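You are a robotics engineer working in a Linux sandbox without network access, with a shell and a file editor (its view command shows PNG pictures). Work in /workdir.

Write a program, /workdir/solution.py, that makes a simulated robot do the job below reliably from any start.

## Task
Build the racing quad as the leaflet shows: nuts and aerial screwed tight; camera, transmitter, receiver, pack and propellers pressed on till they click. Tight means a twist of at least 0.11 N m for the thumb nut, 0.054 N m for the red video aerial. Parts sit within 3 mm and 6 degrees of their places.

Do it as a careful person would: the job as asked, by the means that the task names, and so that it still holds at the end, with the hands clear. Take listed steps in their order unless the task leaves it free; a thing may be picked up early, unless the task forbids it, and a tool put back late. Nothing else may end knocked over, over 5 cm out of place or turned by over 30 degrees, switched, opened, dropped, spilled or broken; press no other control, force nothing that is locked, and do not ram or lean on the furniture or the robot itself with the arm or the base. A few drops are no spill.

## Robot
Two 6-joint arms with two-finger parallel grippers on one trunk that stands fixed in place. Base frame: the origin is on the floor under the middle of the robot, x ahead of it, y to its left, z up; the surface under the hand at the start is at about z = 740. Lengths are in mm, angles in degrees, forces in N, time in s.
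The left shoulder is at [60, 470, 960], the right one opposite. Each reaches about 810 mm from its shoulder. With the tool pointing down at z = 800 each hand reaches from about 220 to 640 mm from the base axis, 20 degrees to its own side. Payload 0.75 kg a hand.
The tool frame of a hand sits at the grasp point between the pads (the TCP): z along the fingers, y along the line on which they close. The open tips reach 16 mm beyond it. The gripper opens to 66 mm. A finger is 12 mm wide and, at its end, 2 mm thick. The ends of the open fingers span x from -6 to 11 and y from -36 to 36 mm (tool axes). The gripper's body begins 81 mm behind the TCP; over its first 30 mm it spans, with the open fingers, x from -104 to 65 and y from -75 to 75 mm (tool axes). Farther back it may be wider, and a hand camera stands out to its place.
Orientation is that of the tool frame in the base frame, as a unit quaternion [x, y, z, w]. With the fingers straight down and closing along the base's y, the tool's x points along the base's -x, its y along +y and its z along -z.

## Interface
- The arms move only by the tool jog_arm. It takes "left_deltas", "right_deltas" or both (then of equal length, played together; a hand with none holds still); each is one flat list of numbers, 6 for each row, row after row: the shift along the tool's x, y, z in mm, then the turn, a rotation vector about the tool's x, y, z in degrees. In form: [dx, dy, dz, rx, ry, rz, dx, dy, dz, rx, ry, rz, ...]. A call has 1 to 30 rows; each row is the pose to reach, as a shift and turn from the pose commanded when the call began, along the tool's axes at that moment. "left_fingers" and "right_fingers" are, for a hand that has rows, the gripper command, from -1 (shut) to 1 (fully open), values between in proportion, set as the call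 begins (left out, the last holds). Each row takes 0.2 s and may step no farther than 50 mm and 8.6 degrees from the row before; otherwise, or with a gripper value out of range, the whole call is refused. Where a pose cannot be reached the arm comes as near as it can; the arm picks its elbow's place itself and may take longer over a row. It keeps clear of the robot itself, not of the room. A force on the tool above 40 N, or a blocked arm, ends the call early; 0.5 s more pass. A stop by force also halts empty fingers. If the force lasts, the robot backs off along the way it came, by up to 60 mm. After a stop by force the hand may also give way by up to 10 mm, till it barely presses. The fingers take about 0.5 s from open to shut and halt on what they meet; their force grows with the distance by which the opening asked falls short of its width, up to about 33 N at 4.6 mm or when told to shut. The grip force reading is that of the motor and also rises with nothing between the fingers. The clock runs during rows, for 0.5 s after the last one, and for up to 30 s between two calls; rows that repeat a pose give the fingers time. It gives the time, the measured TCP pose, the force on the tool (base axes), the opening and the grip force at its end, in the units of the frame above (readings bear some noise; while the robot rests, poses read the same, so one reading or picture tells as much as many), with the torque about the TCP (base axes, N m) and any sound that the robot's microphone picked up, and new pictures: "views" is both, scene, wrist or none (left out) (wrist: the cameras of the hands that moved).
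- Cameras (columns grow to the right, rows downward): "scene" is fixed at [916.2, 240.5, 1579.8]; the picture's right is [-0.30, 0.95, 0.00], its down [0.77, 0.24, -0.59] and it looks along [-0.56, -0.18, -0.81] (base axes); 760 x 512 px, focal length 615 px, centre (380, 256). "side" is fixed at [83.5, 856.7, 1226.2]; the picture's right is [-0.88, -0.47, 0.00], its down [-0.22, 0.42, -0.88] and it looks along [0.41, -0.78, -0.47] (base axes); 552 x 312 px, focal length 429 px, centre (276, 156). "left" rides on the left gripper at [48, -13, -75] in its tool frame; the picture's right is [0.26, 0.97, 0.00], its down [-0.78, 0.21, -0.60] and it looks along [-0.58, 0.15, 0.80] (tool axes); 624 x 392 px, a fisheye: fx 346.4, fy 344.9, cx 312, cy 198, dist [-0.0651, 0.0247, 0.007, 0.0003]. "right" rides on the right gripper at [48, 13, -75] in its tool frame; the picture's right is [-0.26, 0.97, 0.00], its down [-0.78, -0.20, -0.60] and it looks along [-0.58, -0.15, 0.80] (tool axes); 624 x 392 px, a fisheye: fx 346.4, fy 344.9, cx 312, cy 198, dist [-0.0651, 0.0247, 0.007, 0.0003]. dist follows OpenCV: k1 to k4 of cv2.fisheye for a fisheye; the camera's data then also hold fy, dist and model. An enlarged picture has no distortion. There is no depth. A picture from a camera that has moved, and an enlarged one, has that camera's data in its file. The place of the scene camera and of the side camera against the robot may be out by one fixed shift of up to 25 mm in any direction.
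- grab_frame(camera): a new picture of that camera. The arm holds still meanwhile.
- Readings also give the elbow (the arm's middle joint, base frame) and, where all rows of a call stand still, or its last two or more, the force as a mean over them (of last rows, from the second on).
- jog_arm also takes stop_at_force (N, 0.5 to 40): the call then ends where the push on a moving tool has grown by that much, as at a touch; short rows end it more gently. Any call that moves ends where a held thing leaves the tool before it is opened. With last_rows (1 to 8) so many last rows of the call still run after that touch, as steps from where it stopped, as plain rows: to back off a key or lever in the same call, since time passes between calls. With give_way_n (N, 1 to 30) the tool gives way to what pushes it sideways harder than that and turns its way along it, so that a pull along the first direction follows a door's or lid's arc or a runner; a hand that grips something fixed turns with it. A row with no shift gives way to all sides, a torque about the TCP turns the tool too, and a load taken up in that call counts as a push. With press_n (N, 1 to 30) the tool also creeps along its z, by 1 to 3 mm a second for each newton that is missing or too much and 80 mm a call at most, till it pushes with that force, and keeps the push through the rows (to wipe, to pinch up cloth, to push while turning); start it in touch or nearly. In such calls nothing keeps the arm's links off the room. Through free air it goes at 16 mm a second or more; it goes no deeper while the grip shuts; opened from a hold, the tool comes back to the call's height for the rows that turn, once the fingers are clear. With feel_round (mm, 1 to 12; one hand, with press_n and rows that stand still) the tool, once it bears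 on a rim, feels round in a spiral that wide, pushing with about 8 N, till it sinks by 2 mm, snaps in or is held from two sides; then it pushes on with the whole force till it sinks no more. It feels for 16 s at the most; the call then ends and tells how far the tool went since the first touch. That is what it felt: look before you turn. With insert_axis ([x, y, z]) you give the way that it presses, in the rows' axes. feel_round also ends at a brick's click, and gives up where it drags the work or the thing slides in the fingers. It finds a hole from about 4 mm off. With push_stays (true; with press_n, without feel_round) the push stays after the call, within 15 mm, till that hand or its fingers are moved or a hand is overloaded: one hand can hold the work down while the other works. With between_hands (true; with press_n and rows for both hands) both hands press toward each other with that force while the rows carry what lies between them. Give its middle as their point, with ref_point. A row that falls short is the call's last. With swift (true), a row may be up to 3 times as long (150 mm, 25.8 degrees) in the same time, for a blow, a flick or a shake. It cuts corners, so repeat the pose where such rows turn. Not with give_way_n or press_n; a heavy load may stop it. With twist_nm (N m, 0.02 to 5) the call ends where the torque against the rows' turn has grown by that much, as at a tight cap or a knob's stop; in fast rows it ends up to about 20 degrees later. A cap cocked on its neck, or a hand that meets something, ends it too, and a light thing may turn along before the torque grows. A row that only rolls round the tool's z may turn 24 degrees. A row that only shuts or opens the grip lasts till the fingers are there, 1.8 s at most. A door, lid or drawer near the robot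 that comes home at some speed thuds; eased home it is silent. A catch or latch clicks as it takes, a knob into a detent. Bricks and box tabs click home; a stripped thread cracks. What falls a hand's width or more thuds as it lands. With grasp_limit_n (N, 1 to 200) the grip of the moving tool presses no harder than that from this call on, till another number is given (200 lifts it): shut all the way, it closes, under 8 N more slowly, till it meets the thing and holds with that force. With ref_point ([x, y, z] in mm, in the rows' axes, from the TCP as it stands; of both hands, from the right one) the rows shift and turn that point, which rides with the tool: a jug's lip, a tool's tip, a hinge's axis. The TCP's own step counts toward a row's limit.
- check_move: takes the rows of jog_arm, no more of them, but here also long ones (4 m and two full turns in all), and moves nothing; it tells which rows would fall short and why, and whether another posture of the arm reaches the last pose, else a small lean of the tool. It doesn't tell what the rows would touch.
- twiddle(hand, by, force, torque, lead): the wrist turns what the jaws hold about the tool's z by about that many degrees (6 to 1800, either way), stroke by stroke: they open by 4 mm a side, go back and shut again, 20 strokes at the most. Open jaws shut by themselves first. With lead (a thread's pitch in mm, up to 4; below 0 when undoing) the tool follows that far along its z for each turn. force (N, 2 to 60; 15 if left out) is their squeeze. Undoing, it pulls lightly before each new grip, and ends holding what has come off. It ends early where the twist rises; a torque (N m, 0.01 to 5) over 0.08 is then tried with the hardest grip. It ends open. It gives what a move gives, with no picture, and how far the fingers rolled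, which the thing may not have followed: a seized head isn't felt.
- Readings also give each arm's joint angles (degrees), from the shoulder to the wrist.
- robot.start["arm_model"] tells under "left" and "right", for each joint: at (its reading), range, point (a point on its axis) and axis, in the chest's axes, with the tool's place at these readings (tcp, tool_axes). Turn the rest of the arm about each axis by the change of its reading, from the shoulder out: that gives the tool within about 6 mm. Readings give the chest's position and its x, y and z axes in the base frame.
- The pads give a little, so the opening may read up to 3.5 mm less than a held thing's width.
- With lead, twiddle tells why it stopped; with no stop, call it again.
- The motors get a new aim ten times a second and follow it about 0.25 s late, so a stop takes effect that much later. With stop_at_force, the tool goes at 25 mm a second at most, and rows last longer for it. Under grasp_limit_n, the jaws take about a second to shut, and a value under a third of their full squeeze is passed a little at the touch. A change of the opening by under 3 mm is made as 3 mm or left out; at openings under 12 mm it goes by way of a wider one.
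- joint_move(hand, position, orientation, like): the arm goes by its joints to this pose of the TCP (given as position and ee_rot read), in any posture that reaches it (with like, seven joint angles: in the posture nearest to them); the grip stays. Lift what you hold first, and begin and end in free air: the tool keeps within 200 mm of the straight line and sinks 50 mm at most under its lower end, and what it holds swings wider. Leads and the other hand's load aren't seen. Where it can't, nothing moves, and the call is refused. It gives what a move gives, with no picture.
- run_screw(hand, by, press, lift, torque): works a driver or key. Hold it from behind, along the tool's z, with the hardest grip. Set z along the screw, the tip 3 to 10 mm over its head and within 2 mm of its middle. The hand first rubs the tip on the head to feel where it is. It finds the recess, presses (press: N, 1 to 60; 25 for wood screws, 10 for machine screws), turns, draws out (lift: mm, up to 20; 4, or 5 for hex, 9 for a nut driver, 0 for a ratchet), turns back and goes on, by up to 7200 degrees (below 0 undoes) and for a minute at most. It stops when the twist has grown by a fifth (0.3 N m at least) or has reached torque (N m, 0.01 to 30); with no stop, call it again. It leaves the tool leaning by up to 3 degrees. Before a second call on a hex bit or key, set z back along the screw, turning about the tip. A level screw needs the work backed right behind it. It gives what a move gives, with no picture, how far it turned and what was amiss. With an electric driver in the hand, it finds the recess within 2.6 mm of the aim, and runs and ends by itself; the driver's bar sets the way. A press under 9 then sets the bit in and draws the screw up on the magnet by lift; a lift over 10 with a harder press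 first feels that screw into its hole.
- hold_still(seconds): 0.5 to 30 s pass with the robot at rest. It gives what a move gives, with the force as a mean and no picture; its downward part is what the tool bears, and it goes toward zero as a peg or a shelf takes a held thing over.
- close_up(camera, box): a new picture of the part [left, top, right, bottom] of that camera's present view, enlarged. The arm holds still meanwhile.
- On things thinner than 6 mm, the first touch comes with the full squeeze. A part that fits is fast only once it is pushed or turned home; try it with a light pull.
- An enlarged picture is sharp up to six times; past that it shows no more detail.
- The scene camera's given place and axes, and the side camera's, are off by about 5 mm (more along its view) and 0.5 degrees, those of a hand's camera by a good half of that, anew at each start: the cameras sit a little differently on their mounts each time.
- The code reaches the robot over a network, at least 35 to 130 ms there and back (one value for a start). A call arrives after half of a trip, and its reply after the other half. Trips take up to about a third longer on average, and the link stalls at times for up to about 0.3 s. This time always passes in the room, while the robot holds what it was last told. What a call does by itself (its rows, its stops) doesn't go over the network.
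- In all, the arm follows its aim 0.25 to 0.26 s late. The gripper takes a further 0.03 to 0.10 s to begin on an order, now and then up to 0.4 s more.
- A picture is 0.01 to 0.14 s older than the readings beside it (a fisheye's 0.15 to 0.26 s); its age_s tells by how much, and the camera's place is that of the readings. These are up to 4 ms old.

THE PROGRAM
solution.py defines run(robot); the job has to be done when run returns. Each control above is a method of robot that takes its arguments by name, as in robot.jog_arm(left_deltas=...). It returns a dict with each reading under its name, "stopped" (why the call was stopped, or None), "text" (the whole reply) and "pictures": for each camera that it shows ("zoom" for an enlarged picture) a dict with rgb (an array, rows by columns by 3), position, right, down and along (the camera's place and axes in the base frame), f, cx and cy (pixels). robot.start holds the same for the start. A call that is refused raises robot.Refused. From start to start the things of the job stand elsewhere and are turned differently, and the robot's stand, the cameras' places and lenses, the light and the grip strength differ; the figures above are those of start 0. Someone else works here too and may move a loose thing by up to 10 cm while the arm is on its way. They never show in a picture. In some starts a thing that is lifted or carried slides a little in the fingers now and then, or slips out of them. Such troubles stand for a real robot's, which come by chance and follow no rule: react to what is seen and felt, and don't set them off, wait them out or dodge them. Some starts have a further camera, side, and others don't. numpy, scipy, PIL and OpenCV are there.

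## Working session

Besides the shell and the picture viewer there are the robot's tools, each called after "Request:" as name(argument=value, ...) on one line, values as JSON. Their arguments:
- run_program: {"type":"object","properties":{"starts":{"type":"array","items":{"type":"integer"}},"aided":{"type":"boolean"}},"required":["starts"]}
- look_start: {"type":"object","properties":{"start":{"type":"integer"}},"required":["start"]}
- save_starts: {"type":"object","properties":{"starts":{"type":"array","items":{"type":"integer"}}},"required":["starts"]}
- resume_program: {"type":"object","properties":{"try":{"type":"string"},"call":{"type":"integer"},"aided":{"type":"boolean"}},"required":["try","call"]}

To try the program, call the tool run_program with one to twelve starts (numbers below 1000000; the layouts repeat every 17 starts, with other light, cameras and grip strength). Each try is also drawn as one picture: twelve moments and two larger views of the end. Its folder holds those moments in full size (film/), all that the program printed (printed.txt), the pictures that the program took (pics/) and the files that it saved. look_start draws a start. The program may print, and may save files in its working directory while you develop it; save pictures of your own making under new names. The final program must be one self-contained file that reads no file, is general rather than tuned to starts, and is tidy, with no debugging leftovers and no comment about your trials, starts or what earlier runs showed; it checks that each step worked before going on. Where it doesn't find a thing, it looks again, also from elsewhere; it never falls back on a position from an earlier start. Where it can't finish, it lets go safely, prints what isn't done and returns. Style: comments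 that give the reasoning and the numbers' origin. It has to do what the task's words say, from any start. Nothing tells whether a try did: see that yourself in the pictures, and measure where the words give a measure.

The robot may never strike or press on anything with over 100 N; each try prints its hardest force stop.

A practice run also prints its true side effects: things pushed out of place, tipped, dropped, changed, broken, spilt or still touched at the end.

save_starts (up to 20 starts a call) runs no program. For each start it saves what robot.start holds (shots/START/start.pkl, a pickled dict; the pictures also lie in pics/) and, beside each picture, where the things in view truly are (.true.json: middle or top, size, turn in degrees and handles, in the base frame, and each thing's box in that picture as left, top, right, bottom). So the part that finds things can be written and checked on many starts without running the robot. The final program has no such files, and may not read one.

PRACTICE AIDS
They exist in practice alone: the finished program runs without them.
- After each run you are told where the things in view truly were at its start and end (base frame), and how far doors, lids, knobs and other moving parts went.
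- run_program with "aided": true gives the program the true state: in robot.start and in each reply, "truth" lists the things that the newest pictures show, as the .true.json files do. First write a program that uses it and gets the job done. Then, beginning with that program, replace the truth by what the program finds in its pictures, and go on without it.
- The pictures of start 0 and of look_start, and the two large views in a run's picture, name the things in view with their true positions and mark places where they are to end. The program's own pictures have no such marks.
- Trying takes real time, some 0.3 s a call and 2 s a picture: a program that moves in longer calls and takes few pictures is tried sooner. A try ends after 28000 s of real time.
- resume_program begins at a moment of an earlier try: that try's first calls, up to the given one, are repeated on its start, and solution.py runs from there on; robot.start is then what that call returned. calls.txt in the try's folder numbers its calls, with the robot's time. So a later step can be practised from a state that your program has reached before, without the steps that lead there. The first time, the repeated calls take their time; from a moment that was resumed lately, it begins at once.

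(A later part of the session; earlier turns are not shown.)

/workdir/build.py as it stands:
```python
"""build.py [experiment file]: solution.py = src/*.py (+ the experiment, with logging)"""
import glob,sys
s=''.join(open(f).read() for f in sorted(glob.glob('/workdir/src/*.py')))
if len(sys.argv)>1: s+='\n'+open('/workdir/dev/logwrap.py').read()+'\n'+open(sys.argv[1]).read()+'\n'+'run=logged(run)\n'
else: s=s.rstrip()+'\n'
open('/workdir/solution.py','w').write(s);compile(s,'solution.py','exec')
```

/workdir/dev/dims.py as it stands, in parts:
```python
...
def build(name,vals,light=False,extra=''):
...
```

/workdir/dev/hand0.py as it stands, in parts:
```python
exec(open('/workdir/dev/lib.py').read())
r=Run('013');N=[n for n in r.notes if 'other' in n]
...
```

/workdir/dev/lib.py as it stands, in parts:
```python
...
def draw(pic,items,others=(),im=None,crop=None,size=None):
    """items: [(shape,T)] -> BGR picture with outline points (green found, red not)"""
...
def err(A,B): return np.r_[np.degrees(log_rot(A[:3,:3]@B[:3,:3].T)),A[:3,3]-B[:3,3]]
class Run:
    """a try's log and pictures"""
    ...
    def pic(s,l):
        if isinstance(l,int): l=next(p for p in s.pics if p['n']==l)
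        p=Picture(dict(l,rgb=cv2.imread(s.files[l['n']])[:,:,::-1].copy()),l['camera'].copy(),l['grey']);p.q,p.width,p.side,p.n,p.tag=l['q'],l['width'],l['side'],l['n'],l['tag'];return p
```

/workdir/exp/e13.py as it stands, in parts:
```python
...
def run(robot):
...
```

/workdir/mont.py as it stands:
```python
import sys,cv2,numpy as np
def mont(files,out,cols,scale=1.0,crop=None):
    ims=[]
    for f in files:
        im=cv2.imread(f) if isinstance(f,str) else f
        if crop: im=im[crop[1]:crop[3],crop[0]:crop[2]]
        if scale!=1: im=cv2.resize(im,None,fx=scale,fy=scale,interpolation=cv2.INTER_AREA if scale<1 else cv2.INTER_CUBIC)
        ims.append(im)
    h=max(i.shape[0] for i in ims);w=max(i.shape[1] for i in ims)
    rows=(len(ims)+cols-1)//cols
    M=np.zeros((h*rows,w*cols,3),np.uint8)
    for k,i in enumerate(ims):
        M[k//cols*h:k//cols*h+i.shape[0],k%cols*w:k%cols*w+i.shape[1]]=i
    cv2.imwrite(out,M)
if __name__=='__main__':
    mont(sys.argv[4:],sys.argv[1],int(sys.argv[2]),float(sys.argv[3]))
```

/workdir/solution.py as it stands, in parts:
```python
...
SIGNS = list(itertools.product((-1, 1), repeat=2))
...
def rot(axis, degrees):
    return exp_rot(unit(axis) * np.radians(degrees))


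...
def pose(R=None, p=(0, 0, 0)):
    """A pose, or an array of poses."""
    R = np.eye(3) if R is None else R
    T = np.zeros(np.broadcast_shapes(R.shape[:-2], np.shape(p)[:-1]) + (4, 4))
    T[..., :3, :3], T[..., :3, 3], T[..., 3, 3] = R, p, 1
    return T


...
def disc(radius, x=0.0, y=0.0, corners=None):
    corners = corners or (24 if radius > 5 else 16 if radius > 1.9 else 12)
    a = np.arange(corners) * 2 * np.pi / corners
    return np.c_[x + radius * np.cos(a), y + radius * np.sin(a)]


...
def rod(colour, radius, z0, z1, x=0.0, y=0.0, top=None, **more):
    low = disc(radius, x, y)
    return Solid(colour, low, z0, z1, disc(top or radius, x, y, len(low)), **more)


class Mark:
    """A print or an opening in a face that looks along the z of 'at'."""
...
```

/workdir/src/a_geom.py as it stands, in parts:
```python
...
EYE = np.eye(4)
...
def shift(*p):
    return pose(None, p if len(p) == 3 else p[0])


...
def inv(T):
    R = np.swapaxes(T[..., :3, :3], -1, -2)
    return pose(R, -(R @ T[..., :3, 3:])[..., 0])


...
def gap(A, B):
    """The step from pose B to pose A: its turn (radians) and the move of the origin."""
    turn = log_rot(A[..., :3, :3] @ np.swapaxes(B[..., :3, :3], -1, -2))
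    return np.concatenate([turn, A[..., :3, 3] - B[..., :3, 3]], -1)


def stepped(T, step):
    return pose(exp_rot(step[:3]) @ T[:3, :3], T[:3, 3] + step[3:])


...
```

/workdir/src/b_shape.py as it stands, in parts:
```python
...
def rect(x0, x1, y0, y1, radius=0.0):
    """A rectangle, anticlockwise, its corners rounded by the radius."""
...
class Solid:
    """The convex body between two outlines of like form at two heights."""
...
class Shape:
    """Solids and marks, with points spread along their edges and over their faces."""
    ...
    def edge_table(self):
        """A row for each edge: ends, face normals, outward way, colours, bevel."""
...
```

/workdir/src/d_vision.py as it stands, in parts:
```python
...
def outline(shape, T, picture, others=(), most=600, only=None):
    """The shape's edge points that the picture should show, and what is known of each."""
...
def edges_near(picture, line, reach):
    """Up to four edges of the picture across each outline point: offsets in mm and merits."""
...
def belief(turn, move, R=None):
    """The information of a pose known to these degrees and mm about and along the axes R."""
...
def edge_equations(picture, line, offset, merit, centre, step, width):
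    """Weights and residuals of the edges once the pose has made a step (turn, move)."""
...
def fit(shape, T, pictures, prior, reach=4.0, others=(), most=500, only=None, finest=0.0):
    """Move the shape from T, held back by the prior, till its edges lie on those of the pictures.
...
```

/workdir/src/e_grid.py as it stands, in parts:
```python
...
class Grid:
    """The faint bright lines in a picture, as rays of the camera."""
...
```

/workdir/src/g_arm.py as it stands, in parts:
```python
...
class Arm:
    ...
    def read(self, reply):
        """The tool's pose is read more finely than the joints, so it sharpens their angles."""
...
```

View /workdir/pics/m.png

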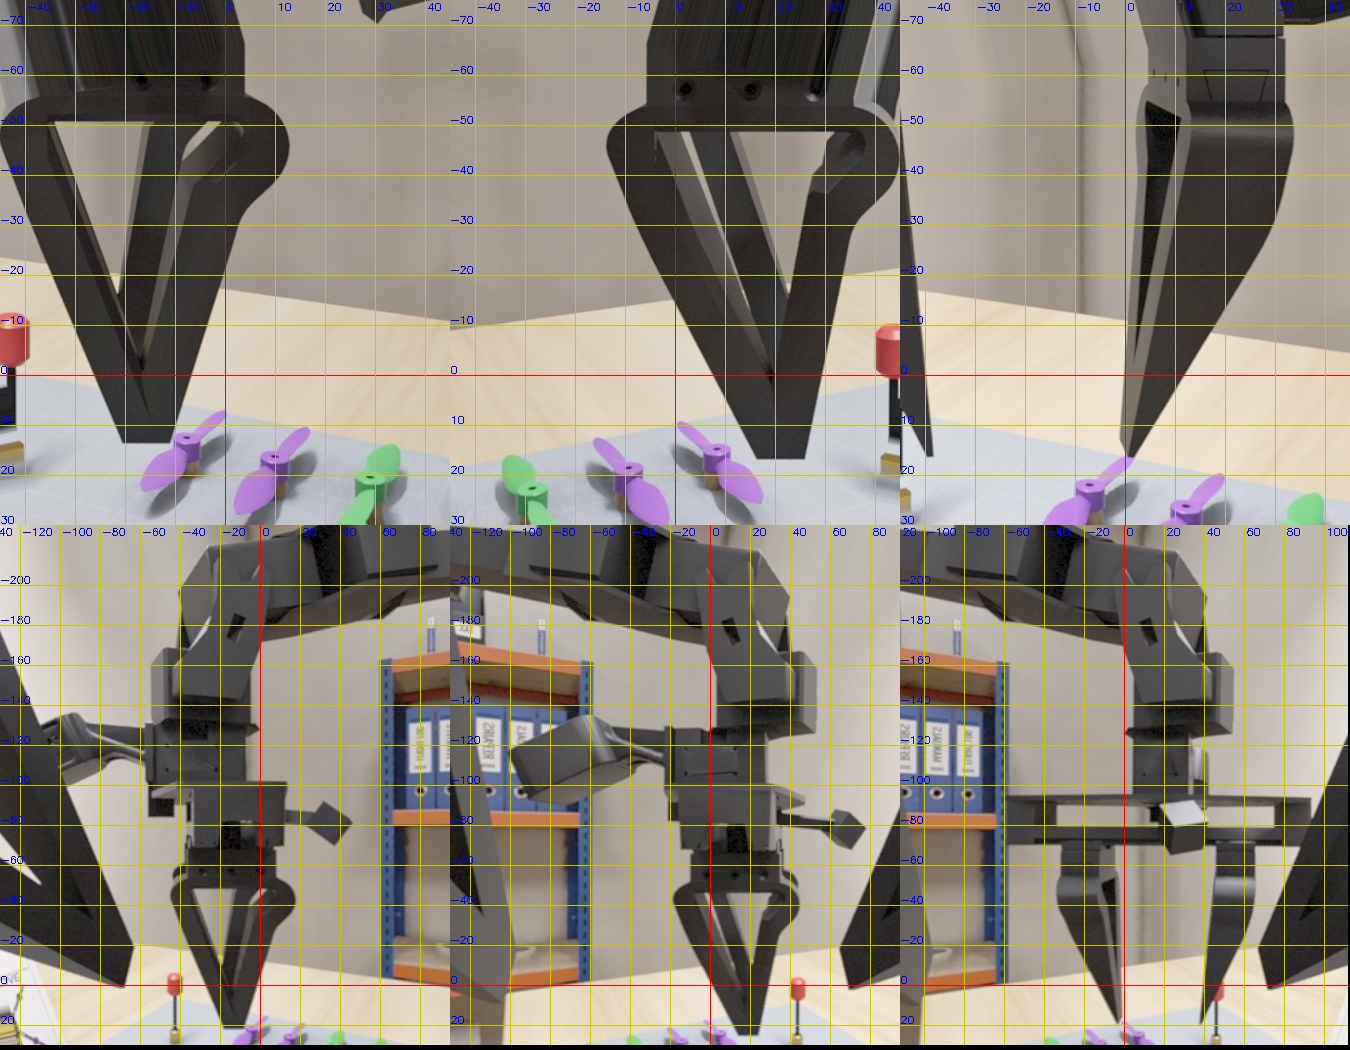

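```bash
cd /workdir && cat > dev/hand1.py <<'E'
exec(open('/workdir/dev/lib.py').read())
r=Run('013');N=[n for n in r.notes if 'other' in n][0::2];mounts=r.notes[0]['mount']
def hand(v,w,light=False):
    a=rect(2.5-v[0],2.5+v[0],v[1],v[2]);b=rect(v[3],v[4],v[5],v[6]);c=rect(v[7],v[8],v[9],v[10]);it=[]
    for s in (1,-1):
        f=lambda o:(o+[0,w/2])*[1,s] if s>0 else ((o+[0,w/2])*[1,s])[::-1]
        it+=[Solid('black',f(b),-22,16,f(a)),Solid('black',f(c),-44,-22,f(b))]
    sh=Shape.__new__(Shape)
    if light: sh.solids,sh.marks=it,[];return sh
    return Shape(it,1)
v=np.array([5,0,1.2,-19,15.5,3,19,-31,21,5,25.]);v0=v.copy()
G=[[(r.pic(n['n']),40)] for n in N];Ts=[shift(20,0,0)@n['other'] for n in N]
best=[]
for g,T in zip(G,Ts):
    F=[fit(hand(v,40),shift(d,0,0)@T,[g[0][0]],belief(1,3),4) for d in (0,-40)];best.append(max(F,key=lambda f:f.score).T)
Ts=best
for k,side in enumerate(('left','right')):
    P=[r.pic(l) for l in r.pics if l['tag']=='finger' and l['side']==side]
    for p in P: p.camera=EYE
    G.append([(p,p.width) for p in P]);T=inv(mounts[k]);Ts.append(fit(hand(v,P[0].width),T,P[:1],belief(.4,3),5).T)
T0=[T.copy() for T in Ts];T0[-2:]=[inv(m) for m in mounts]
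for reach in (3,3,2,2,1.5,1,1):
    nk=len(v);n=nk+6*len(G);H=np.zeros((n,n));g=np.zeros(n);H[:nk,:nk]=np.eye(nk)/9;g[:nk]=(v0-v)/9
    for i,grp in enumerate(G):
        b=slice(nk+6*i,nk+6*i+6);B=belief(.4,2.5);H[b,b]+=B;g[b]-=B@gap(Ts[i],T0[i])
        for p,w in grp:
            sh=hand(v,w);t0=sh.edge_table();D=np.array([(hand(v+1e-4*e,w,True).edge_table()-t0)[:,:6]/1e-4 for e in np.eye(nk)])
            l=outline(sh,Ts[i],p,(),2000,only=sh.edge_points[:,2]>-20);off,m=edges_near(p,l,reach);m=m*~l['crease'][:,None]
            J,wt,tg=edge_equations(p,l,off,m,Ts[i][:3,3],np.zeros(6),max(.2,reach*.35))
            rr=sh.edge_row[l['index']];u=sh.edge_share[l['index']][None,:,None];dP=(D[:,rr,:3]*(1-u)+D[:,rr,3:]*u)@Ts[i][:3,:3].T
            A=np.zeros((len(wt),n));A[:,:nk]=(dP*l['normals']).sum(2).T;A[:,b]=J;H+=A.T@(A*wt[:,None]);g+=A.T@tg
    x=np.linalg.solve(H,g);v=v+x[:nk];Ts=[stepped(T,x[nk+6*i:nk+6*i+6]) for i,T in enumerate(Ts)]
print(v,np.sqrt(np.diag(np.linalg.inv(H)))[:nk]);print([err(inv(T),m) for T,m in zip(Ts[-2:],mounts)],[p.width for p,_ in G[-1]])
ims=[draw(p,[(hand(v,w),T)],size=400) for grp,T in zip(G,Ts) for p,w in grp]
mont([ims[i] for i in (0,1,2,5,7,8,9,11)],'pics/m.png',4)
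E
python3 dev/hand1.py
```

```text
[  4.8   -0.31   1.04 -17.88  14.57   3.99  17.99 -31.    21.     5.    25.  ] [0.07 0.07 0.15 0.21 0.17 0.09 0.2  3.   3.   3.   3.  ]
[array([ 0.08,  0.26, -0.28, -1.49, -0.53, -1.76]), array([-0.01,  0.35,  0.07, -1.51,  0.23, -0.05])] [40.0, 16.1, 66.0]
```

View /workdir/pics/m.png

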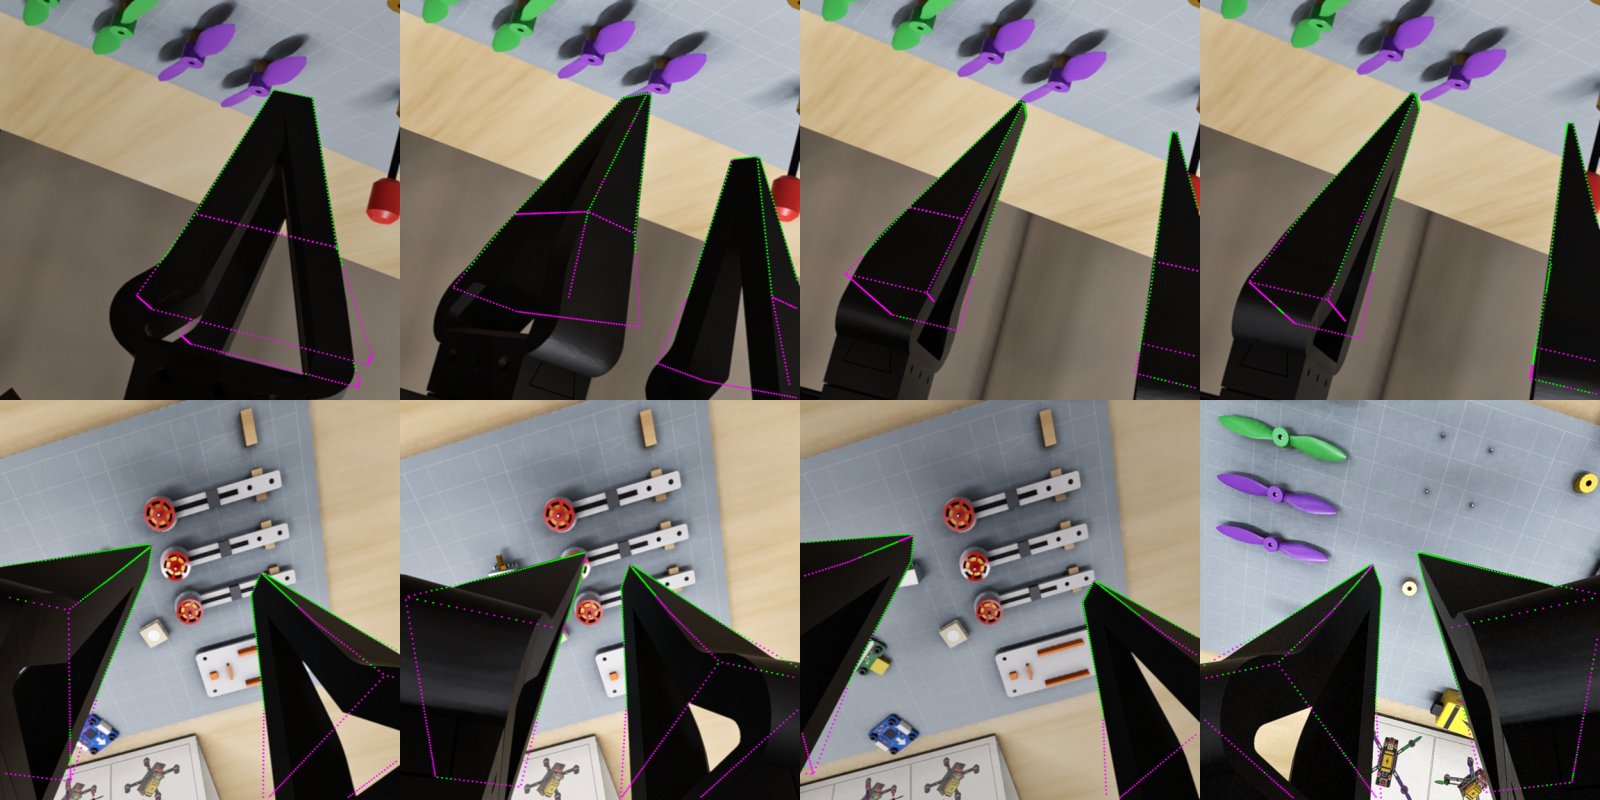

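```bash
cd /workdir && cp src/c_models.py dev/c_models_guess.py && cat > src/c_models.py <<'E'
# ============================================================================
# The kit, measured from close pictures against the mat's 20 mm grid.  Each part
# is drawn as it sits in the finished quad: x to the tail, z up, z = 0 its foot.
# ============================================================================
UNDER = pose(rot(X, 180))
STACK, PEG = 15.25, 28.35               # the tall and the short pins, on the diagonals
POST_X, POST_Y, POST_TOP = 54.2, 21.0, 29.0
NOSE_SEAT, TAIL_SEAT = -67.3, 72.3
MOTOR, SOCKET = 95.0, 4.5               # the motor along its arm, the socket on the transmitter


def pin(radius, low, high, x=0.0, y=0.0):
    """A steel pin with a chamfered tip."""
    return [rod("steel", radius, low, high - 2.2, x, y),
            rod("steel", radius, high - 2.2, high, x, y, top=radius - 1)]


def base_plate():
    """The base plate in its wooden jig; z = 0 is the plate's top."""
    items = [Solid("carbon", rect(-82.5, 88.5, -27.1, 27.1, 5), -3, 0),
             Solid("carbon", rect(-35.2, 35.2, -35.2, 35.2, 5), -3, 0), Mark("any", disc(6.9), 0)]
    for s in (-1, 1):
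        items += [Mark("any", rect(s * 36.2, s * 48.2, -6.9, 6.9, 3), 0),
                  Solid("wood", rect(-10, 10, s * 35.7, s * 43.7), -9, 0)]
    items += [Solid("wood", rect(x, x + 8, -12, 12), -9, 0) for x in (-91, 89)]
    for sx, sy in SIGNS:
        items += pin(1.85, 0, 27, sx * STACK, sy * STACK) + pin(1.85, 0, 9, sx * PEG, sy * PEG)
        x, y = sx * POST_X, sy * POST_Y
        items += [rod("red", 3, 0, POST_TOP, x, y)] + pin(2, POST_TOP, 41, x, y)
        for middle, a, b, high in ((NOSE_SEAT, 10, 10, 6), (TAIL_SEAT, 11.35, 12.35, 7)):
            x, y = middle + sx * a, sy * b
            items += [Solid("orange", rect(x, x + sx * 2.4, y - sy * 4.4, y + sy * 2.4), 0, high),
                      Solid("orange", rect(x - sx * 4.4, x + sx * 2.4, y, y + sy * 2.4), 0, high)]
    return Shape(items, 1.5)


def motor_arm():
    """x runs from the inner hole to the motor; the foot under the motor reaches the mat."""
    return Shape([
        Solid("white", rect(-7.5, MOTOR, -6.55, 6.55, 2), 0, 5, side="pale"),
        rod("white", 14, 0, 5, MOTOR, side="pale"),
        Solid("black", rect(28.7, 84, -1.7, 1.7), 5, 6.5),
        Solid("black", rect(44.8, 54.6, -6.8, 6.8), -0.3, 6.6),
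        rod("orange", 7, -9, 0, MOTOR, top=9), rod("black", 11, 5, 8, MOTOR),
        rod("steel", 12.05, 8, 17.4, MOTOR), rod("red", 12.05, 17.4, 22.1, MOTOR), *pin(1.5, 22.1, 30.2, MOTOR)
    ] + [Mark("black", disc(2.15, hole), z, at) for hole in (0, 18.5) for z, at in ((5, EYE), (0, UNDER))])


def grommets():
    return [item for sx, sy in SIGNS for item in (
        rod("black", 3.95, 0, 9, sx * STACK, sy * STACK), Mark("black", disc(2.15, sx * STACK, sy * STACK), 9))]


def speed_controller():
    return Shape(grommets() + [
        Solid("green", rect(-21, 21, -21, 21, 3), 3.6, 5.1), Solid("pale", rect(-8.7, 8.7, -21, 21), 5.1, 8.5),
        Solid("yellow", rect(19, 33, -8, 8), 0.7, 8.5, bevel=0.6)])


def flight_controller():
    arrow = [(-18.5, 0), (-12, -6), (-12, -2.2), (-5.5, -2.2), (-5.5, 2.2), (-12, 2.2), (-12, 6)]
    return Shape(grommets() + [
        Solid("blue", rect(-21, 21, -21, 21, 3), 3.6, 5.1), Solid("black", rect(-2, 10, -6, 6), 5.1, 6),
        Mark("white", arrow, 5.1)
    ] + [Solid("white", rect(-8, 8, s * 15, s * 21.1), 0.5, 8.6, side="pale") for s in (-1, 1)])


def nose_camera():
    return Shape([Solid("red", rect(-9.5, 9.5, -9.5, 9.5), 0, 24, bevel=1.1),
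                  rod("black", 6.6, 9.5, 18.4, at=pose(rot(Y, -90), (0, 0, 15)), bevel=0.5)], 0.8)


def transmitter():
    return Shape([
        Solid("steel", rect(-11.1, 11.1, -12, 12), 0, 13.9, bevel=0.5),
        Solid("gold", disc(4.3, SOCKET, 0, 6), 13.9, 17.8), rod("gold", 2.9, 17.8, 25.4, SOCKET),
        rod("gold", 2.9, 25.4, 27, SOCKET, top=1.9)
    ] + [Solid("steel", rect(-10, -3.4, y - 0.7, y + 0.7), 13.9, 16.5)
         for y in (-10.3, -6.5, -2.2, 2.2, 6.5, 10.3)], 0.8)


def top_plate():
    return Shape([
        Solid("white", rect(-63.2, 62.2, -28.1, 28.1, 5), 0, 3, side="pale"),
        Solid("orange", rect(-54, -46, -4, 4), 3, 8, bevel=0.6), Mark("any", rect(42.4, 56, -7.9, 7.9, 3), 3)
    ] + [Solid("orange", rect(x, x + 2.5, -9.2, 9.2), 3, 9, bevel=0.6) for x in (-34.2, 39.7)]
        + [Solid("orange", rect(-20, 28, s * 17.6, s * 20.6), 3, 11.9, bevel=0.6) for s in (-1, 1)]
        + [Mark("any", disc(2.25, sx * POST_X, sy * POST_Y), z, at) for sx, sy in SIGNS
           for z, at in ((3, EYE), (0, UNDER))], 1.5)


def thumb_nut():
    return Shape([rod("gold", 6.9, 0, 11.05), Mark("black", disc(2.25), 11.05),
                  Mark("black", disc(2.25), 0, UNDER)], 0.6)


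def race_pack():
    return Shape([
        Solid("yellow", rect(-35, 35, -17, 17), 0, 26, bevel=2.2),
        Solid("black", rect(35, 45, -6.9, 6.9), 14, 22, bevel=0.6)
    ] + [Mark("black", rect(s * 21, s * 26.8, -15, 15), 26) for s in (-1, 1)], 1.3)


def receiver():
    return Shape([Solid("white", rect(-11, 11, -11, 11), 0, 9, bevel=1, side="pale"),
                  Solid("cream", rect(-10, 10, -10, 10), 9, 13, bevel=0.4, side="pale"),
                  Mark("pale", disc(6), 13)], 0.8)


def aerial():
    return Shape([rod("gold", 5.9, 0, 12.7), rod("gold", 5.9, 12.7, 14.2, top=4.8),
                  rod("black", 2.3, 14.2, 55), rod("red", 9, 55, 71), rod("red", 9, 71, 74.1, top=6)], 1)


def propeller(colour, pitch):
    """The blades lie along y; each is near enough a flat leaf, pitched about its length."""
    leaf = np.array([(3.2, 6), (6.6, 21), (6.8, 31), (4.6, 43.5), (1.2, 51.3)])
    leaf = np.r_[leaf, leaf[::-1] * (-1, 1)]
    blades = [Solid(colour, leaf, -0.2, 0.2, at=pose(rot(Z, a) @ rot(Y, pitch), (0, 0, 4.5))) for a in (0, 180)]
    return Shape([rod(colour, 6.4, 0, 8.9), Mark("black", disc(1.7), 8.9)] + blades, 1)


# The hand, measured by the other hand's camera.  Cuts through the finger on the
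# tool's +y side, its tip in the plane y = 0: z, then the ranges of x and of y.
FINGER_CUTS = [(16, -2.3, 7.3, -0.3, 1.05), (-22, -17.9, 14.6, 4, 18), (-32, -22.5, 18, 5, 22),
               (-44, -28, 27, 6.5, 25), (-70, -26, 24, 7, 25)]
# The rail, the small camera, the motor, the housing behind it and the wrist: ranges of x, y and z.
BODY_BOXES = [(-24, 32, -77, 77, -98, -68), (30, 68, -27, 27, -90, -64), (-42, 28, -28, 28, -132, -90),
              (-108, -40, -28, 28, -138, -88), (-38, 38, -38, 38, -225, -130)]


def finger(side):
    def cut(row):
        return rect(row[1], row[2], side * row[3], side * row[4])

    return Shape([Solid("black", cut(b), b[0], a[0], cut(a)) for a, b in zip(FINGER_CUTS, FINGER_CUTS[1:])], 1)


E
python3 build.py exp/e13.py && python3 dev/fake.py | tail -2
```

```text
cpu 1
time 94.1
```

Request:
run_program(starts=[17,18,19,21,22,23,24,25])

```text
start 17: the program ran to its end; ended at 101 s after 59 calls; force stops 0; side effects: none; picture: runs/014_start17/film.png
truly, at the start (base frame, mm): motor arm middle [392.0, 291.0, 765.0], turned 3.0 degrees; motor arm middle [404.0, 396.0, 768.0], turned -90.0 degrees; motor arm middle [446.0, 396.0, 768.0], turned -90.0 degrees; motor arm middle [488.0, 396.0, 768.0], turned -90.0 degrees; speed controller middle [317.0, 107.0, 750.0], turned 90.0 degrees; flight controller middle [519.0, 207.0, 753.0], turned -171.0 degrees; top plate middle [570.0, 404.0, 763.0], turned 0.0 degrees; nose camera middle [308.0, 428.0, 752.0], turned 158.0 degrees; video transmitter middle [370.0, 16.0, 760.0], turned 100.0 degrees; thumb nut middle [605.0, -14.0, 754.0], turned -64.0 degrees; thumb nut middle [316.0, -156.0, 745.0], turned 172.0 degrees; thumb nut middle [524.0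, -279.0, 754.0], turned -149.0 degrees; thumb nut middle [594.0, 180.0, 754.0], turned 27.0 degrees; satellite receiver middle [616.0, 58.0, 755.0], turned -68.0 degrees; yellow race pack middle [523.0, -15.0, 762.0], turned -173.0 degrees; red video aerial middle [560.0, -170.0, 786.0], turned -90.0 degrees
truly, at the end (base frame, mm): motor arm middle [392.0, 291.0, 765.0], turned 3.0 degrees; motor arm middle [404.0, 396.0, 768.0], turned -90.0 degrees; motor arm middle [446.0, 396.0, 768.0], turned -90.0 degrees; motor arm middle [488.0, 396.0, 768.0], turned -90.0 degrees; speed controller middle [317.0, 107.0, 750.0], turned 90.0 degrees; flight controller middle [519.0, 207.0, 753.0], turned -171.0 degrees; top plate middle [570.0, 404.0, 763.0], turned 0.0 degrees; nose camera middle [308.0, 428.0, 752.0], turned 158.0 degrees; video transmitter middle [370.0, 16.0, 760.0], turned 100.0 degrees; thumb nut middle [605.0, -14.0, 754.0], turned -64.0 degrees; thumb nut middle [316.0, -156.0, 745.0], turned 172.0 degrees; thumb nut middle [524.0, -279.0, 754.0], turned -149.0 degrees; thumb nut middle [594.0, 180.0, 754.0], turned 27.0 degrees; satellite receiver middle [616.0, 58.0, 755.0], turned -68.0 degrees; yellow race pack middle [523.0, -15.0, 762.0], turned -173.0 degrees; red video aerial middle [560.0, -170.0, 786.0], turned -90.0 degrees
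left 9 [0.09 0.09 0.04 0.31 0.31 0.35] [ 1.32 -1.06 -0.7  -4.12  0.38 -2.19] [-5.66  3.91 -6.62]
right 8 [0.52 0.58 0.18 3.18 2.82 0.53] [ 2.4   0.54 -0.92 -7.29  2.03 -2.7 ] [ 5.8   3.6  -0.25]
cpu 3

start 18: the program ran to its end; ended at 102 s after 59 calls; force stops 0; side effects: none; picture: runs/014_start18/film.png
truly, at the start (base frame, mm): motor arm middle [412.0, 196.0, 768.0], turned -90.0 degrees; motor arm middle [454.0, 196.0, 768.0], turned -90.0 degrees; motor arm middle [496.0, 196.0, 768.0], turned -90.0 degrees; motor arm middle [538.0, 196.0, 768.0], turned -90.0 degrees; speed controller middle [428.0, 80.0, 753.0], turned -90.0 degrees; flight controller middle [589.0, 10.0, 753.0], turned -18.0 degrees; top plate middle [408.0, 56.0, 763.0], turned 97.0 degrees; nose camera middle [512.0, 16.0, 758.0], turned -121.0 degrees; video transmitter middle [395.0, -202.0, 760.0], turned 148.0 degrees; thumb nut middle [381.0, -62.0, 754.0], turned 13.0 degrees; thumb nut middle [582.0, -218.0, 754.0], turned -130.0 degrees; thumb nut middle [620.0, -419.0, 754.0], turned -51.0 degrees; thumb nut middle [552.0, -232.0, 754.0], turned -172.0 degrees; satellite receiver middle [616.0, 68.0, 755.0], turned 59.0 degrees; yellow race pack middle [509.0, -299.0, 762.0], turned 6.0 degrees; red video aerial middle [610.0, -370.0, 786.0], turned -90.0 degrees
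truly, at the end (base frame, mm): motor arm middle [412.0, 196.0, 768.0], turned -90.0 degrees; motor arm middle [454.0, 196.0, 768.0], turned -90.0 degrees; motor arm middle [496.0, 196.0, 768.0], turned -90.0 degrees; motor arm middle [538.0, 196.0, 768.0], turned -90.0 degrees; speed controller middle [428.0, 80.0, 753.0], turned -90.0 degrees; flight controller middle [589.0, 10.0, 753.0], turned -18.0 degrees; top plate middle [408.0, 56.0, 763.0], turned 97.0 degrees; nose camera middle [512.0, 16.0, 758.0], turned -121.0 degrees; video transmitter middle [395.0, -202.0, 760.0], turned 148.0 degrees; thumb nut middle [381.0, -62.0, 754.0], turned 13.0 degrees; thumb nut middle [582.0, -218.0, 754.0], turned -130.0 degrees; thumb nut middle [620.0, -419.0, 754.0], turned -51.0 degrees; thumb nut middle [552.0, -232.0, 754.0], turned -172.0 degrees; satellite receiver middle [616.0, 68.0, 755.0], turned 59.0 degrees; yellow race pack middle [509.0, -299.0, 762.0], turned 6.0 degrees; red video aerial middle [610.0, -370.0, 786.0], turned -90.0 degrees
left 8 [0.07 0.16 0.04 0.65 0.47 0.6 ] [ 0.05  0.68 -0.63 -0.41 -1.1   0.54] [4.02 2.39 1.9 ]
right 9 [0.08 0.11 0.03 0.42 0.33 0.22] [ 1.29  0.36 -0.63 -4.67  0.48  3.36] [-9.94  4.69 -2.47]
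cpu 3

start 19: the program ran to its end; ended at 106 s after 59 calls; force stops 0; side effects: none; picture: runs/014_start19/film.png
truly, at the start (base frame, mm): motor arm middle [604.0, 375.0, 761.0], turned 174.0 degrees; motor arm middle [354.0, 296.0, 768.0], turned -90.0 degrees; motor arm middle [396.0, 296.0, 768.0], turned -90.0 degrees; motor arm middle [438.0, 296.0, 768.0], turned -90.0 degrees; speed controller middle [274.0, 45.0, 751.0], turned 84.0 degrees; flight controller middle [509.0, 243.0, 753.0], turned -177.0 degrees; top plate middle [476.0, 111.0, 755.0], turned 80.0 degrees; nose camera middle [307.0, 361.0, 758.0], turned 140.0 degrees; video transmitter middle [269.0, 239.0, 751.0], turned 137.0 degrees; thumb nut middle [393.0, -155.0, 754.0], turned 70.0 degrees; thumb nut middle [287.0, -100.0, 754.0], turned 77.0 degrees; thumb nut middle [472.0, -404.0, 745.0], turned -149.0 degrees; thumb nut middle [561.0, 31.0, 754.0], turned -101.0 degrees; satellite receiver middle [398.0, 197.0, 755.0], turned -166.0 degrees; yellow race pack middle [504.0, -139.0, 762.0], turned -100.0 degrees; red video aerial middle [510.0, -270.0, 786.0], turned -90.0 degrees
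truly, at the end (base frame, mm): motor arm middle [604.0, 375.0, 761.0], turned 174.0 degrees; motor arm middle [354.0, 296.0, 768.0], turned -90.0 degrees; motor arm middle [396.0, 296.0, 768.0], turned -90.0 degrees; motor arm middle [438.0, 296.0, 768.0], turned -90.0 degrees; speed controller middle [274.0, 45.0, 751.0], turned 84.0 degrees; flight controller middle [509.0, 243.0, 753.0], turned -177.0 degrees; top plate middle [476.0, 111.0, 755.0], turned 80.0 degrees; nose camera middle [307.0, 361.0, 758.0], turned 140.0 degrees; video transmitter middle [269.0, 239.0, 751.0], turned 137.0 degrees; thumb nut middle [393.0, -155.0, 754.0], turned 70.0 degrees; thumb nut middle [287.0, -100.0, 754.0], turned 77.0 degrees; thumb nut middle [472.0, -404.0, 745.0], turned -149.0 degrees; thumb nut middle [561.0, 31.0, 754.0], turned -101.0 degrees; satellite receiver middle [398.0, 197.0, 755.0], turned -166.0 degrees; yellow race pack middle [504.0, -139.0, 762.0], turned -100.0 degrees; red video aerial middle [510.0, -270.0, 786.0], turned -90.0 degrees
left 8 [0.12 0.15 0.04 0.85 0.49 0.14] [ 0.28 -1.07 -0.33 -1.17 -0.96 -1.78] [5.68 2.32 0.94]
right 9 [0.09 0.19 0.06 0.99 0.52 0.37] [-0.23 -0.91 -1.51  0.4  -0.91  0.88] [ 2.21 -0.67 -5.17]
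cpu 3

start 21: the program ran to its end; ended at 103 s after 59 calls; force stops 0; side effects: none; picture: runs/014_start21/film.png
truly, at the start (base frame, mm): motor arm middle [312.0, 296.0, 768.0], turned -90.0 degrees; motor arm middle [354.0, 296.0, 768.0], turned -90.0 degrees; motor arm middle [396.0, 296.0, 768.0], turned -90.0 degrees; motor arm middle [438.0, 296.0, 768.0], turned -90.0 degrees; speed controller middle [513.0, 164.0, 753.0], turned 78.0 degrees; flight controller middle [550.0, 376.0, 753.0], turned 16.0 degrees; top plate middle [312.0, 147.0, 755.0], turned 36.0 degrees; nose camera middle [267.0, -116.0, 753.0], turned -180.0 degrees; video transmitter middle [419.0, 384.0, 760.0], turned 50.0 degrees; thumb nut middle [310.0, -96.0, 754.0], turned -81.0 degrees; thumb nut middle [550.0, -295.0, 754.0], turned 92.0 degrees; thumb nut middle [268.0, 6.0, 745.0], turned 2.0 degrees; thumb nut middle [524.0, -176.0, 754.0], turned 52.0 degrees; satellite receiver middle [514.0, -81.0, 755.0], turned 28.0 degrees; yellow race pack middle [444.0, -178.0, 762.0], turned 149.0 degrees; red video aerial middle [510.0, -270.0, 786.0], turned -90.0 degrees
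truly, at the end (base frame, mm): motor arm middle [312.0, 296.0, 768.0], turned -90.0 degrees; motor arm middle [354.0, 296.0, 768.0], turned -90.0 degrees; motor arm middle [396.0, 296.0, 768.0], turned -90.0 degrees; motor arm middle [438.0, 296.0, 768.0], turned -90.0 degrees; speed controller middle [513.0, 164.0, 753.0], turned 78.0 degrees; flight controller middle [550.0, 376.0, 753.0], turned 16.0 degrees; top plate middle [312.0, 147.0, 755.0], turned 36.0 degrees; nose camera middle [267.0, -116.0, 753.0], turned -180.0 degrees; video transmitter middle [419.0, 384.0, 760.0], turned 50.0 degrees; thumb nut middle [310.0, -96.0, 754.0], turned -81.0 degrees; thumb nut middle [550.0, -295.0, 754.0], turned 92.0 degrees; thumb nut middle [268.0, 6.0, 745.0], turned 2.0 degrees; thumb nut middle [524.0, -176.0, 754.0], turned 52.0 degrees; satellite receiver middle [514.0, -81.0, 755.0], turned 28.0 degrees; yellow race pack middle [444.0, -178.0, 762.0], turned 149.0 degrees; red video aerial middle [510.0, -270.0, 786.0], turned -90.0 degrees
left 8 [0.16 0.18 0.11 0.68 0.65 0.63] [-0.18 -0.56 -1.15 -0.05  0.55  2.49] [-15.28   2.77 -11.18]
right 9 [0.34 0.62 0.1  2.5  1.64 0.95] [ 0.45 -2.05 -0.16 -2.56 -1.97  1.12] [  0.26 -14.75  -7.31]
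cpu 3

start 22: the program ran to its end; ended at 101 s after 59 calls; force stops 0; side effects: none; picture: runs/014_start22/film.png
truly, at the start (base frame, mm): motor arm middle [316.0, 328.0, 756.0], turned 94.0 degrees; motor arm middle [531.0, 217.0, 765.0], turned -77.0 degrees; motor arm middle [446.0, 346.0, 768.0], turned -90.0 degrees; motor arm middle [488.0, 346.0, 768.0], turned -90.0 degrees; speed controller middle [318.0, 232.0, 752.0], turned 93.0 degrees; flight controller middle [458.0, 197.0, 753.0], turned 69.0 degrees; top plate middle [353.0, 225.0, 763.0], turned -88.0 degrees; nose camera middle [319.0, 167.0, 754.0], turned -179.0 degrees; video transmitter middle [608.0, 136.0, 760.0], turned 38.0 degrees; thumb nut middle [594.0, 23.0, 754.0], turned -133.0 degrees; thumb nut middle [398.0, -156.0, 754.0], turned -173.0 degrees; thumb nut middle [382.0, 178.0, 754.0], turned 57.0 degrees; thumb nut middle [559.0, -305.0, 754.0], turned -106.0 degrees; satellite receiver middle [594.0, -42.0, 755.0], turned 8.0 degrees; yellow race pack middle [483.0, -103.0, 762.0], turned -59.0 degrees; red video aerial middle [560.0, -220.0, 786.0], turned -90.0 degrees
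truly, at the end (base frame, mm): motor arm middle [316.0, 328.0, 756.0], turned 94.0 degrees; motor arm middle [531.0, 217.0, 765.0], turned -77.0 degrees; motor arm middle [446.0, 346.0, 768.0], turned -90.0 degrees; motor arm middle [488.0, 346.0, 768.0], turned -90.0 degrees; speed controller middle [318.0, 232.0, 752.0], turned 93.0 degrees; flight controller middle [458.0, 197.0, 753.0], turned 69.0 degrees; top plate middle [353.0, 225.0, 763.0], turned -88.0 degrees; nose camera middle [319.0, 167.0, 754.0], turned -179.0 degrees; video transmitter middle [608.0, 136.0, 760.0], turned 38.0 degrees; thumb nut middle [594.0, 23.0, 754.0], turned -133.0 degrees; thumb nut middle [398.0, -156.0, 754.0], turned -173.0 degrees; thumb nut middle [382.0, 178.0, 754.0], turned 57.0 degrees; thumb nut middle [559.0, -305.0, 754.0], turned -106.0 degrees; satellite receiver middle [594.0, -42.0, 755.0], turned 8.0 degrees; yellow race pack middle [483.0, -103.0, 762.0], turned -59.0 degrees; red video aerial middle [560.0, -220.0, 786.0], turned -90.0 degrees
left 9 [0.11 0.21 0.07 1.13 0.67 0.3 ] [ 0.02 -0.75 -0.78 -0.76  3.87 -1.25] [ 7.82 -7.27 -5.94]
right 8 [0.45 0.51 0.15 3.   2.06 1.73] [ 0.55 -1.89  0.03 -2.2   2.01 -2.39] [ 4.36 -7.4  -5.  ]
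cpu 3

start 23: the program ran to its end; ended at 105 s after 59 calls; force stops 0; side effects: none; picture: runs/014_start23/film.png
truly, at the start (base frame, mm): motor arm middle [312.0, 196.0, 768.0], turned -90.0 degrees; motor arm middle [354.0, 196.0, 768.0], turned -90.0 degrees; motor arm middle [396.0, 196.0, 768.0], turned -90.0 degrees; motor arm middle [438.0, 196.0, 768.0], turned -90.0 degrees; speed controller middle [290.0, -106.0, 753.0], turned -150.0 degrees; flight controller middle [339.0, 16.0, 753.0], turned -107.0 degrees; top plate middle [520.0, 204.0, 763.0], turned 0.0 degrees; nose camera middle [269.0, 31.0, 753.0], turned 180.0 degrees; video transmitter middle [489.0, 35.0, 760.0], turned -66.0 degrees; thumb nut middle [546.0, -184.0, 754.0], turned 53.0 degrees; thumb nut middle [460.0, -215.0, 754.0], turned 166.0 degrees; thumb nut middle [267.0, -337.0, 745.0], turned 18.0 degrees; thumb nut middle [484.0, -484.0, 754.0], turned 23.0 degrees; satellite receiver middle [557.0, 81.0, 755.0], turned 177.0 degrees; yellow race pack middle [409.0, -268.0, 762.0], turned 90.0 degrees; red video aerial middle [510.0, -370.0, 786.0], turned -90.0 degrees
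truly, at the end (base frame, mm): motor arm middle [312.0, 196.0, 768.0], turned -90.0 degrees; motor arm middle [354.0, 196.0, 768.0], turned -90.0 degrees; motor arm middle [396.0, 196.0, 768.0], turned -90.0 degrees; motor arm middle [438.0, 196.0, 768.0], turned -90.0 degrees; speed controller middle [290.0, -106.0, 753.0], turned -150.0 degrees; flight controller middle [339.0, 16.0, 753.0], turned -107.0 degrees; top plate middle [520.0, 204.0, 763.0], turned 0.0 degrees; nose camera middle [269.0, 31.0, 753.0], turned 180.0 degrees; video transmitter middle [489.0, 35.0, 760.0], turned -66.0 degrees; thumb nut middle [546.0, -184.0, 754.0], turned 53.0 degrees; thumb nut middle [460.0, -215.0, 754.0], turned 166.0 degrees; thumb nut middle [267.0, -337.0, 745.0], turned 18.0 degrees; thumb nut middle [484.0, -484.0, 754.0], turned 23.0 degrees; satellite receiver middle [557.0, 81.0, 755.0], turned 177.0 degrees; yellow race pack middle [409.0, -268.0, 762.0], turned 90.0 degrees; red video aerial middle [510.0, -370.0, 786.0], turned -90.0 degrees
left 9 [0.76 0.83 0.55 0.72 2.89 7.83] [ 0.06 -0.31 -1.4  -0.24  1.95  1.4 ] [11.94  2.69 -1.1 ]
right 9 [0.07 0.18 0.04 0.91 0.4  0.48] [-0.54 -1.09 -0.21  1.91 -2.56 -0.55] [ 0.51 -1.31 -5.53]
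cpu 3

start 24: the program ran to its end; ended at 103 s after 59 calls; force stops 0; side effects: none; picture: runs/014_start24/film.png
truly, at the start (base frame, mm): motor arm middle [304.0, 239.0, 759.0], turned -148.0 degrees; motor arm middle [303.0, 107.0, 765.0], turned 118.0 degrees; motor arm middle [396.0, 246.0, 768.0], turned -90.0 degrees; motor arm middle [438.0, 246.0, 768.0], turned -90.0 degrees; speed controller middle [280.0, -113.0, 753.0], turned 85.0 degrees; flight controller middle [396.0, 80.0, 753.0], turned -111.0 degrees; top plate middle [520.0, 255.0, 763.0], turned 0.0 degrees; nose camera middle [461.0, 67.0, 758.0], turned 167.0 degrees; video transmitter middle [480.0, -229.0, 760.0], turned -170.0 degrees; thumb nut middle [437.0, -223.0, 754.0], turned -159.0 degrees; thumb nut middle [485.0, -453.0, 746.0], turned 2.0 degrees; thumb nut middle [480.0, -188.0, 754.0], turned -116.0 degrees; thumb nut middle [538.0, -215.0, 754.0], turned -94.0 degrees; satellite receiver middle [559.0, 104.0, 755.0], turned -58.0 degrees; yellow race pack middle [266.0, -299.0, 758.0], turned 177.0 degrees; red video aerial middle [510.0, -320.0, 786.0], turned -90.0 degrees
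truly, at the end (base frame, mm): motor arm middle [304.0, 239.0, 759.0], turned -148.0 degrees; motor arm middle [303.0, 107.0, 765.0], turned 118.0 degrees; motor arm middle [396.0, 246.0, 768.0], turned -90.0 degrees; motor arm middle [438.0, 246.0, 768.0], turned -90.0 degrees; speed controller middle [280.0, -113.0, 753.0], turned 85.0 degrees; flight controller middle [396.0, 80.0, 753.0], turned -111.0 degrees; top plate middle [520.0, 255.0, 763.0], turned 0.0 degrees; nose camera middle [461.0, 67.0, 758.0], turned 167.0 degrees; video transmitter middle [480.0, -229.0, 760.0], turned -170.0 degrees; thumb nut middle [437.0, -223.0, 754.0], turned -159.0 degrees; thumb nut middle [485.0, -453.0, 746.0], turned 2.0 degrees; thumb nut middle [480.0, -188.0, 754.0], turned -116.0 degrees; thumb nut middle [538.0, -215.0, 754.0], turned -94.0 degrees; satellite receiver middle [559.0, 104.0, 755.0], turned -58.0 degrees; yellow race pack middle [266.0, -299.0, 758.0], turned 177.0 degrees; red video aerial middle [510.0, -320.0, 786.0], turned -90.0 degrees
left 7 [0.07 0.15 0.08 0.58 0.22 0.57] [-0.51 -0.41 -1.43  1.28  0.95  2.5 ] [-12.03  -8.79  -3.44]
right 9 [0.13 0.53 0.11 2.67 0.98 0.76] [ 1.06 -0.09  0.05 -3.92 -2.08 -2.54] [ 5.75 13.84  5.43]
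cpu 3

start 25: the program ran to its end; ended at 102 s after 59 calls; force stops 0; side effects: none; picture: runs/014_start25/film.png
truly, at the start (base frame, mm): motor arm middle [323.0, 248.0, 761.0], turned -57.0 degrees; motor arm middle [404.0, 346.0, 768.0], turned -90.0 degrees; motor arm middle [446.0, 346.0, 768.0], turned -90.0 degrees; motor arm middle [488.0, 346.0, 768.0], turned -90.0 degrees; speed controller middle [419.0, 241.0, 753.0], turned 118.0 degrees; flight controller middle [336.0, 79.0, 753.0], turned -158.0 degrees; top plate middle [457.0, 208.0, 760.0], turned 123.0 degrees; nose camera middle [304.0, 4.0, 754.0], turned -173.0 degrees; video transmitter middle [354.0, 362.0, 760.0], turned -115.0 degrees; thumb nut middle [319.0, -38.0, 745.0], turned 155.0 degrees; thumb nut middle [539.0, -273.0, 754.0], turned 127.0 degrees; thumb nut middle [347.0, -173.0, 754.0], turned 176.0 degrees; thumb nut middle [413.0, -351.0, 745.0], turned 94.0 degrees; satellite receiver middle [551.0, 198.0, 755.0], turned 88.0 degrees; yellow race pack middle [484.0, -74.0, 762.0], turned 123.0 degrees; red video aerial middle [560.0, -220.0, 786.0], turned -90.0 degrees
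truly, at the end (base frame, mm): motor arm middle [323.0, 248.0, 761.0], turned -57.0 degrees; motor arm middle [404.0, 346.0, 768.0], turned -90.0 degrees; motor arm middle [446.0, 346.0, 768.0], turned -90.0 degrees; motor arm middle [488.0, 346.0, 768.0], turned -90.0 degrees; speed controller middle [419.0, 241.0, 753.0], turned 118.0 degrees; flight controller middle [336.0, 79.0, 753.0], turned -158.0 degrees; top plate middle [457.0, 208.0, 760.0], turned 123.0 degrees; nose camera middle [304.0, 4.0, 754.0], turned -173.0 degrees; video transmitter middle [354.0, 362.0, 760.0], turned -115.0 degrees; thumb nut middle [319.0, -38.0, 745.0], turned 155.0 degrees; thumb nut middle [539.0, -273.0, 754.0], turned 127.0 degrees; thumb nut middle [347.0, -173.0, 754.0], turned 176.0 degrees; thumb nut middle [413.0, -351.0, 745.0], turned 94.0 degrees; satellite receiver middle [551.0, 198.0, 755.0], turned 88.0 degrees; yellow race pack middle [484.0, -74.0, 762.0], turned 123.0 degrees; red video aerial middle [560.0, -220.0, 786.0], turned -90.0 degrees
left 9 [0.08 0.06 0.06 0.33 0.33 0.27] [ 1.13 -0.38 -0.09 -3.65  0.66  0.97] [ 3.62 -6.63  2.16]
right 8 [0.07 0.12 0.05 0.52 0.39 0.38] [ 0.26 -0.68 -1.21 -1.11  0.26 -1.25] [-0.43 -8.72 -0.67]
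cpu 3
```

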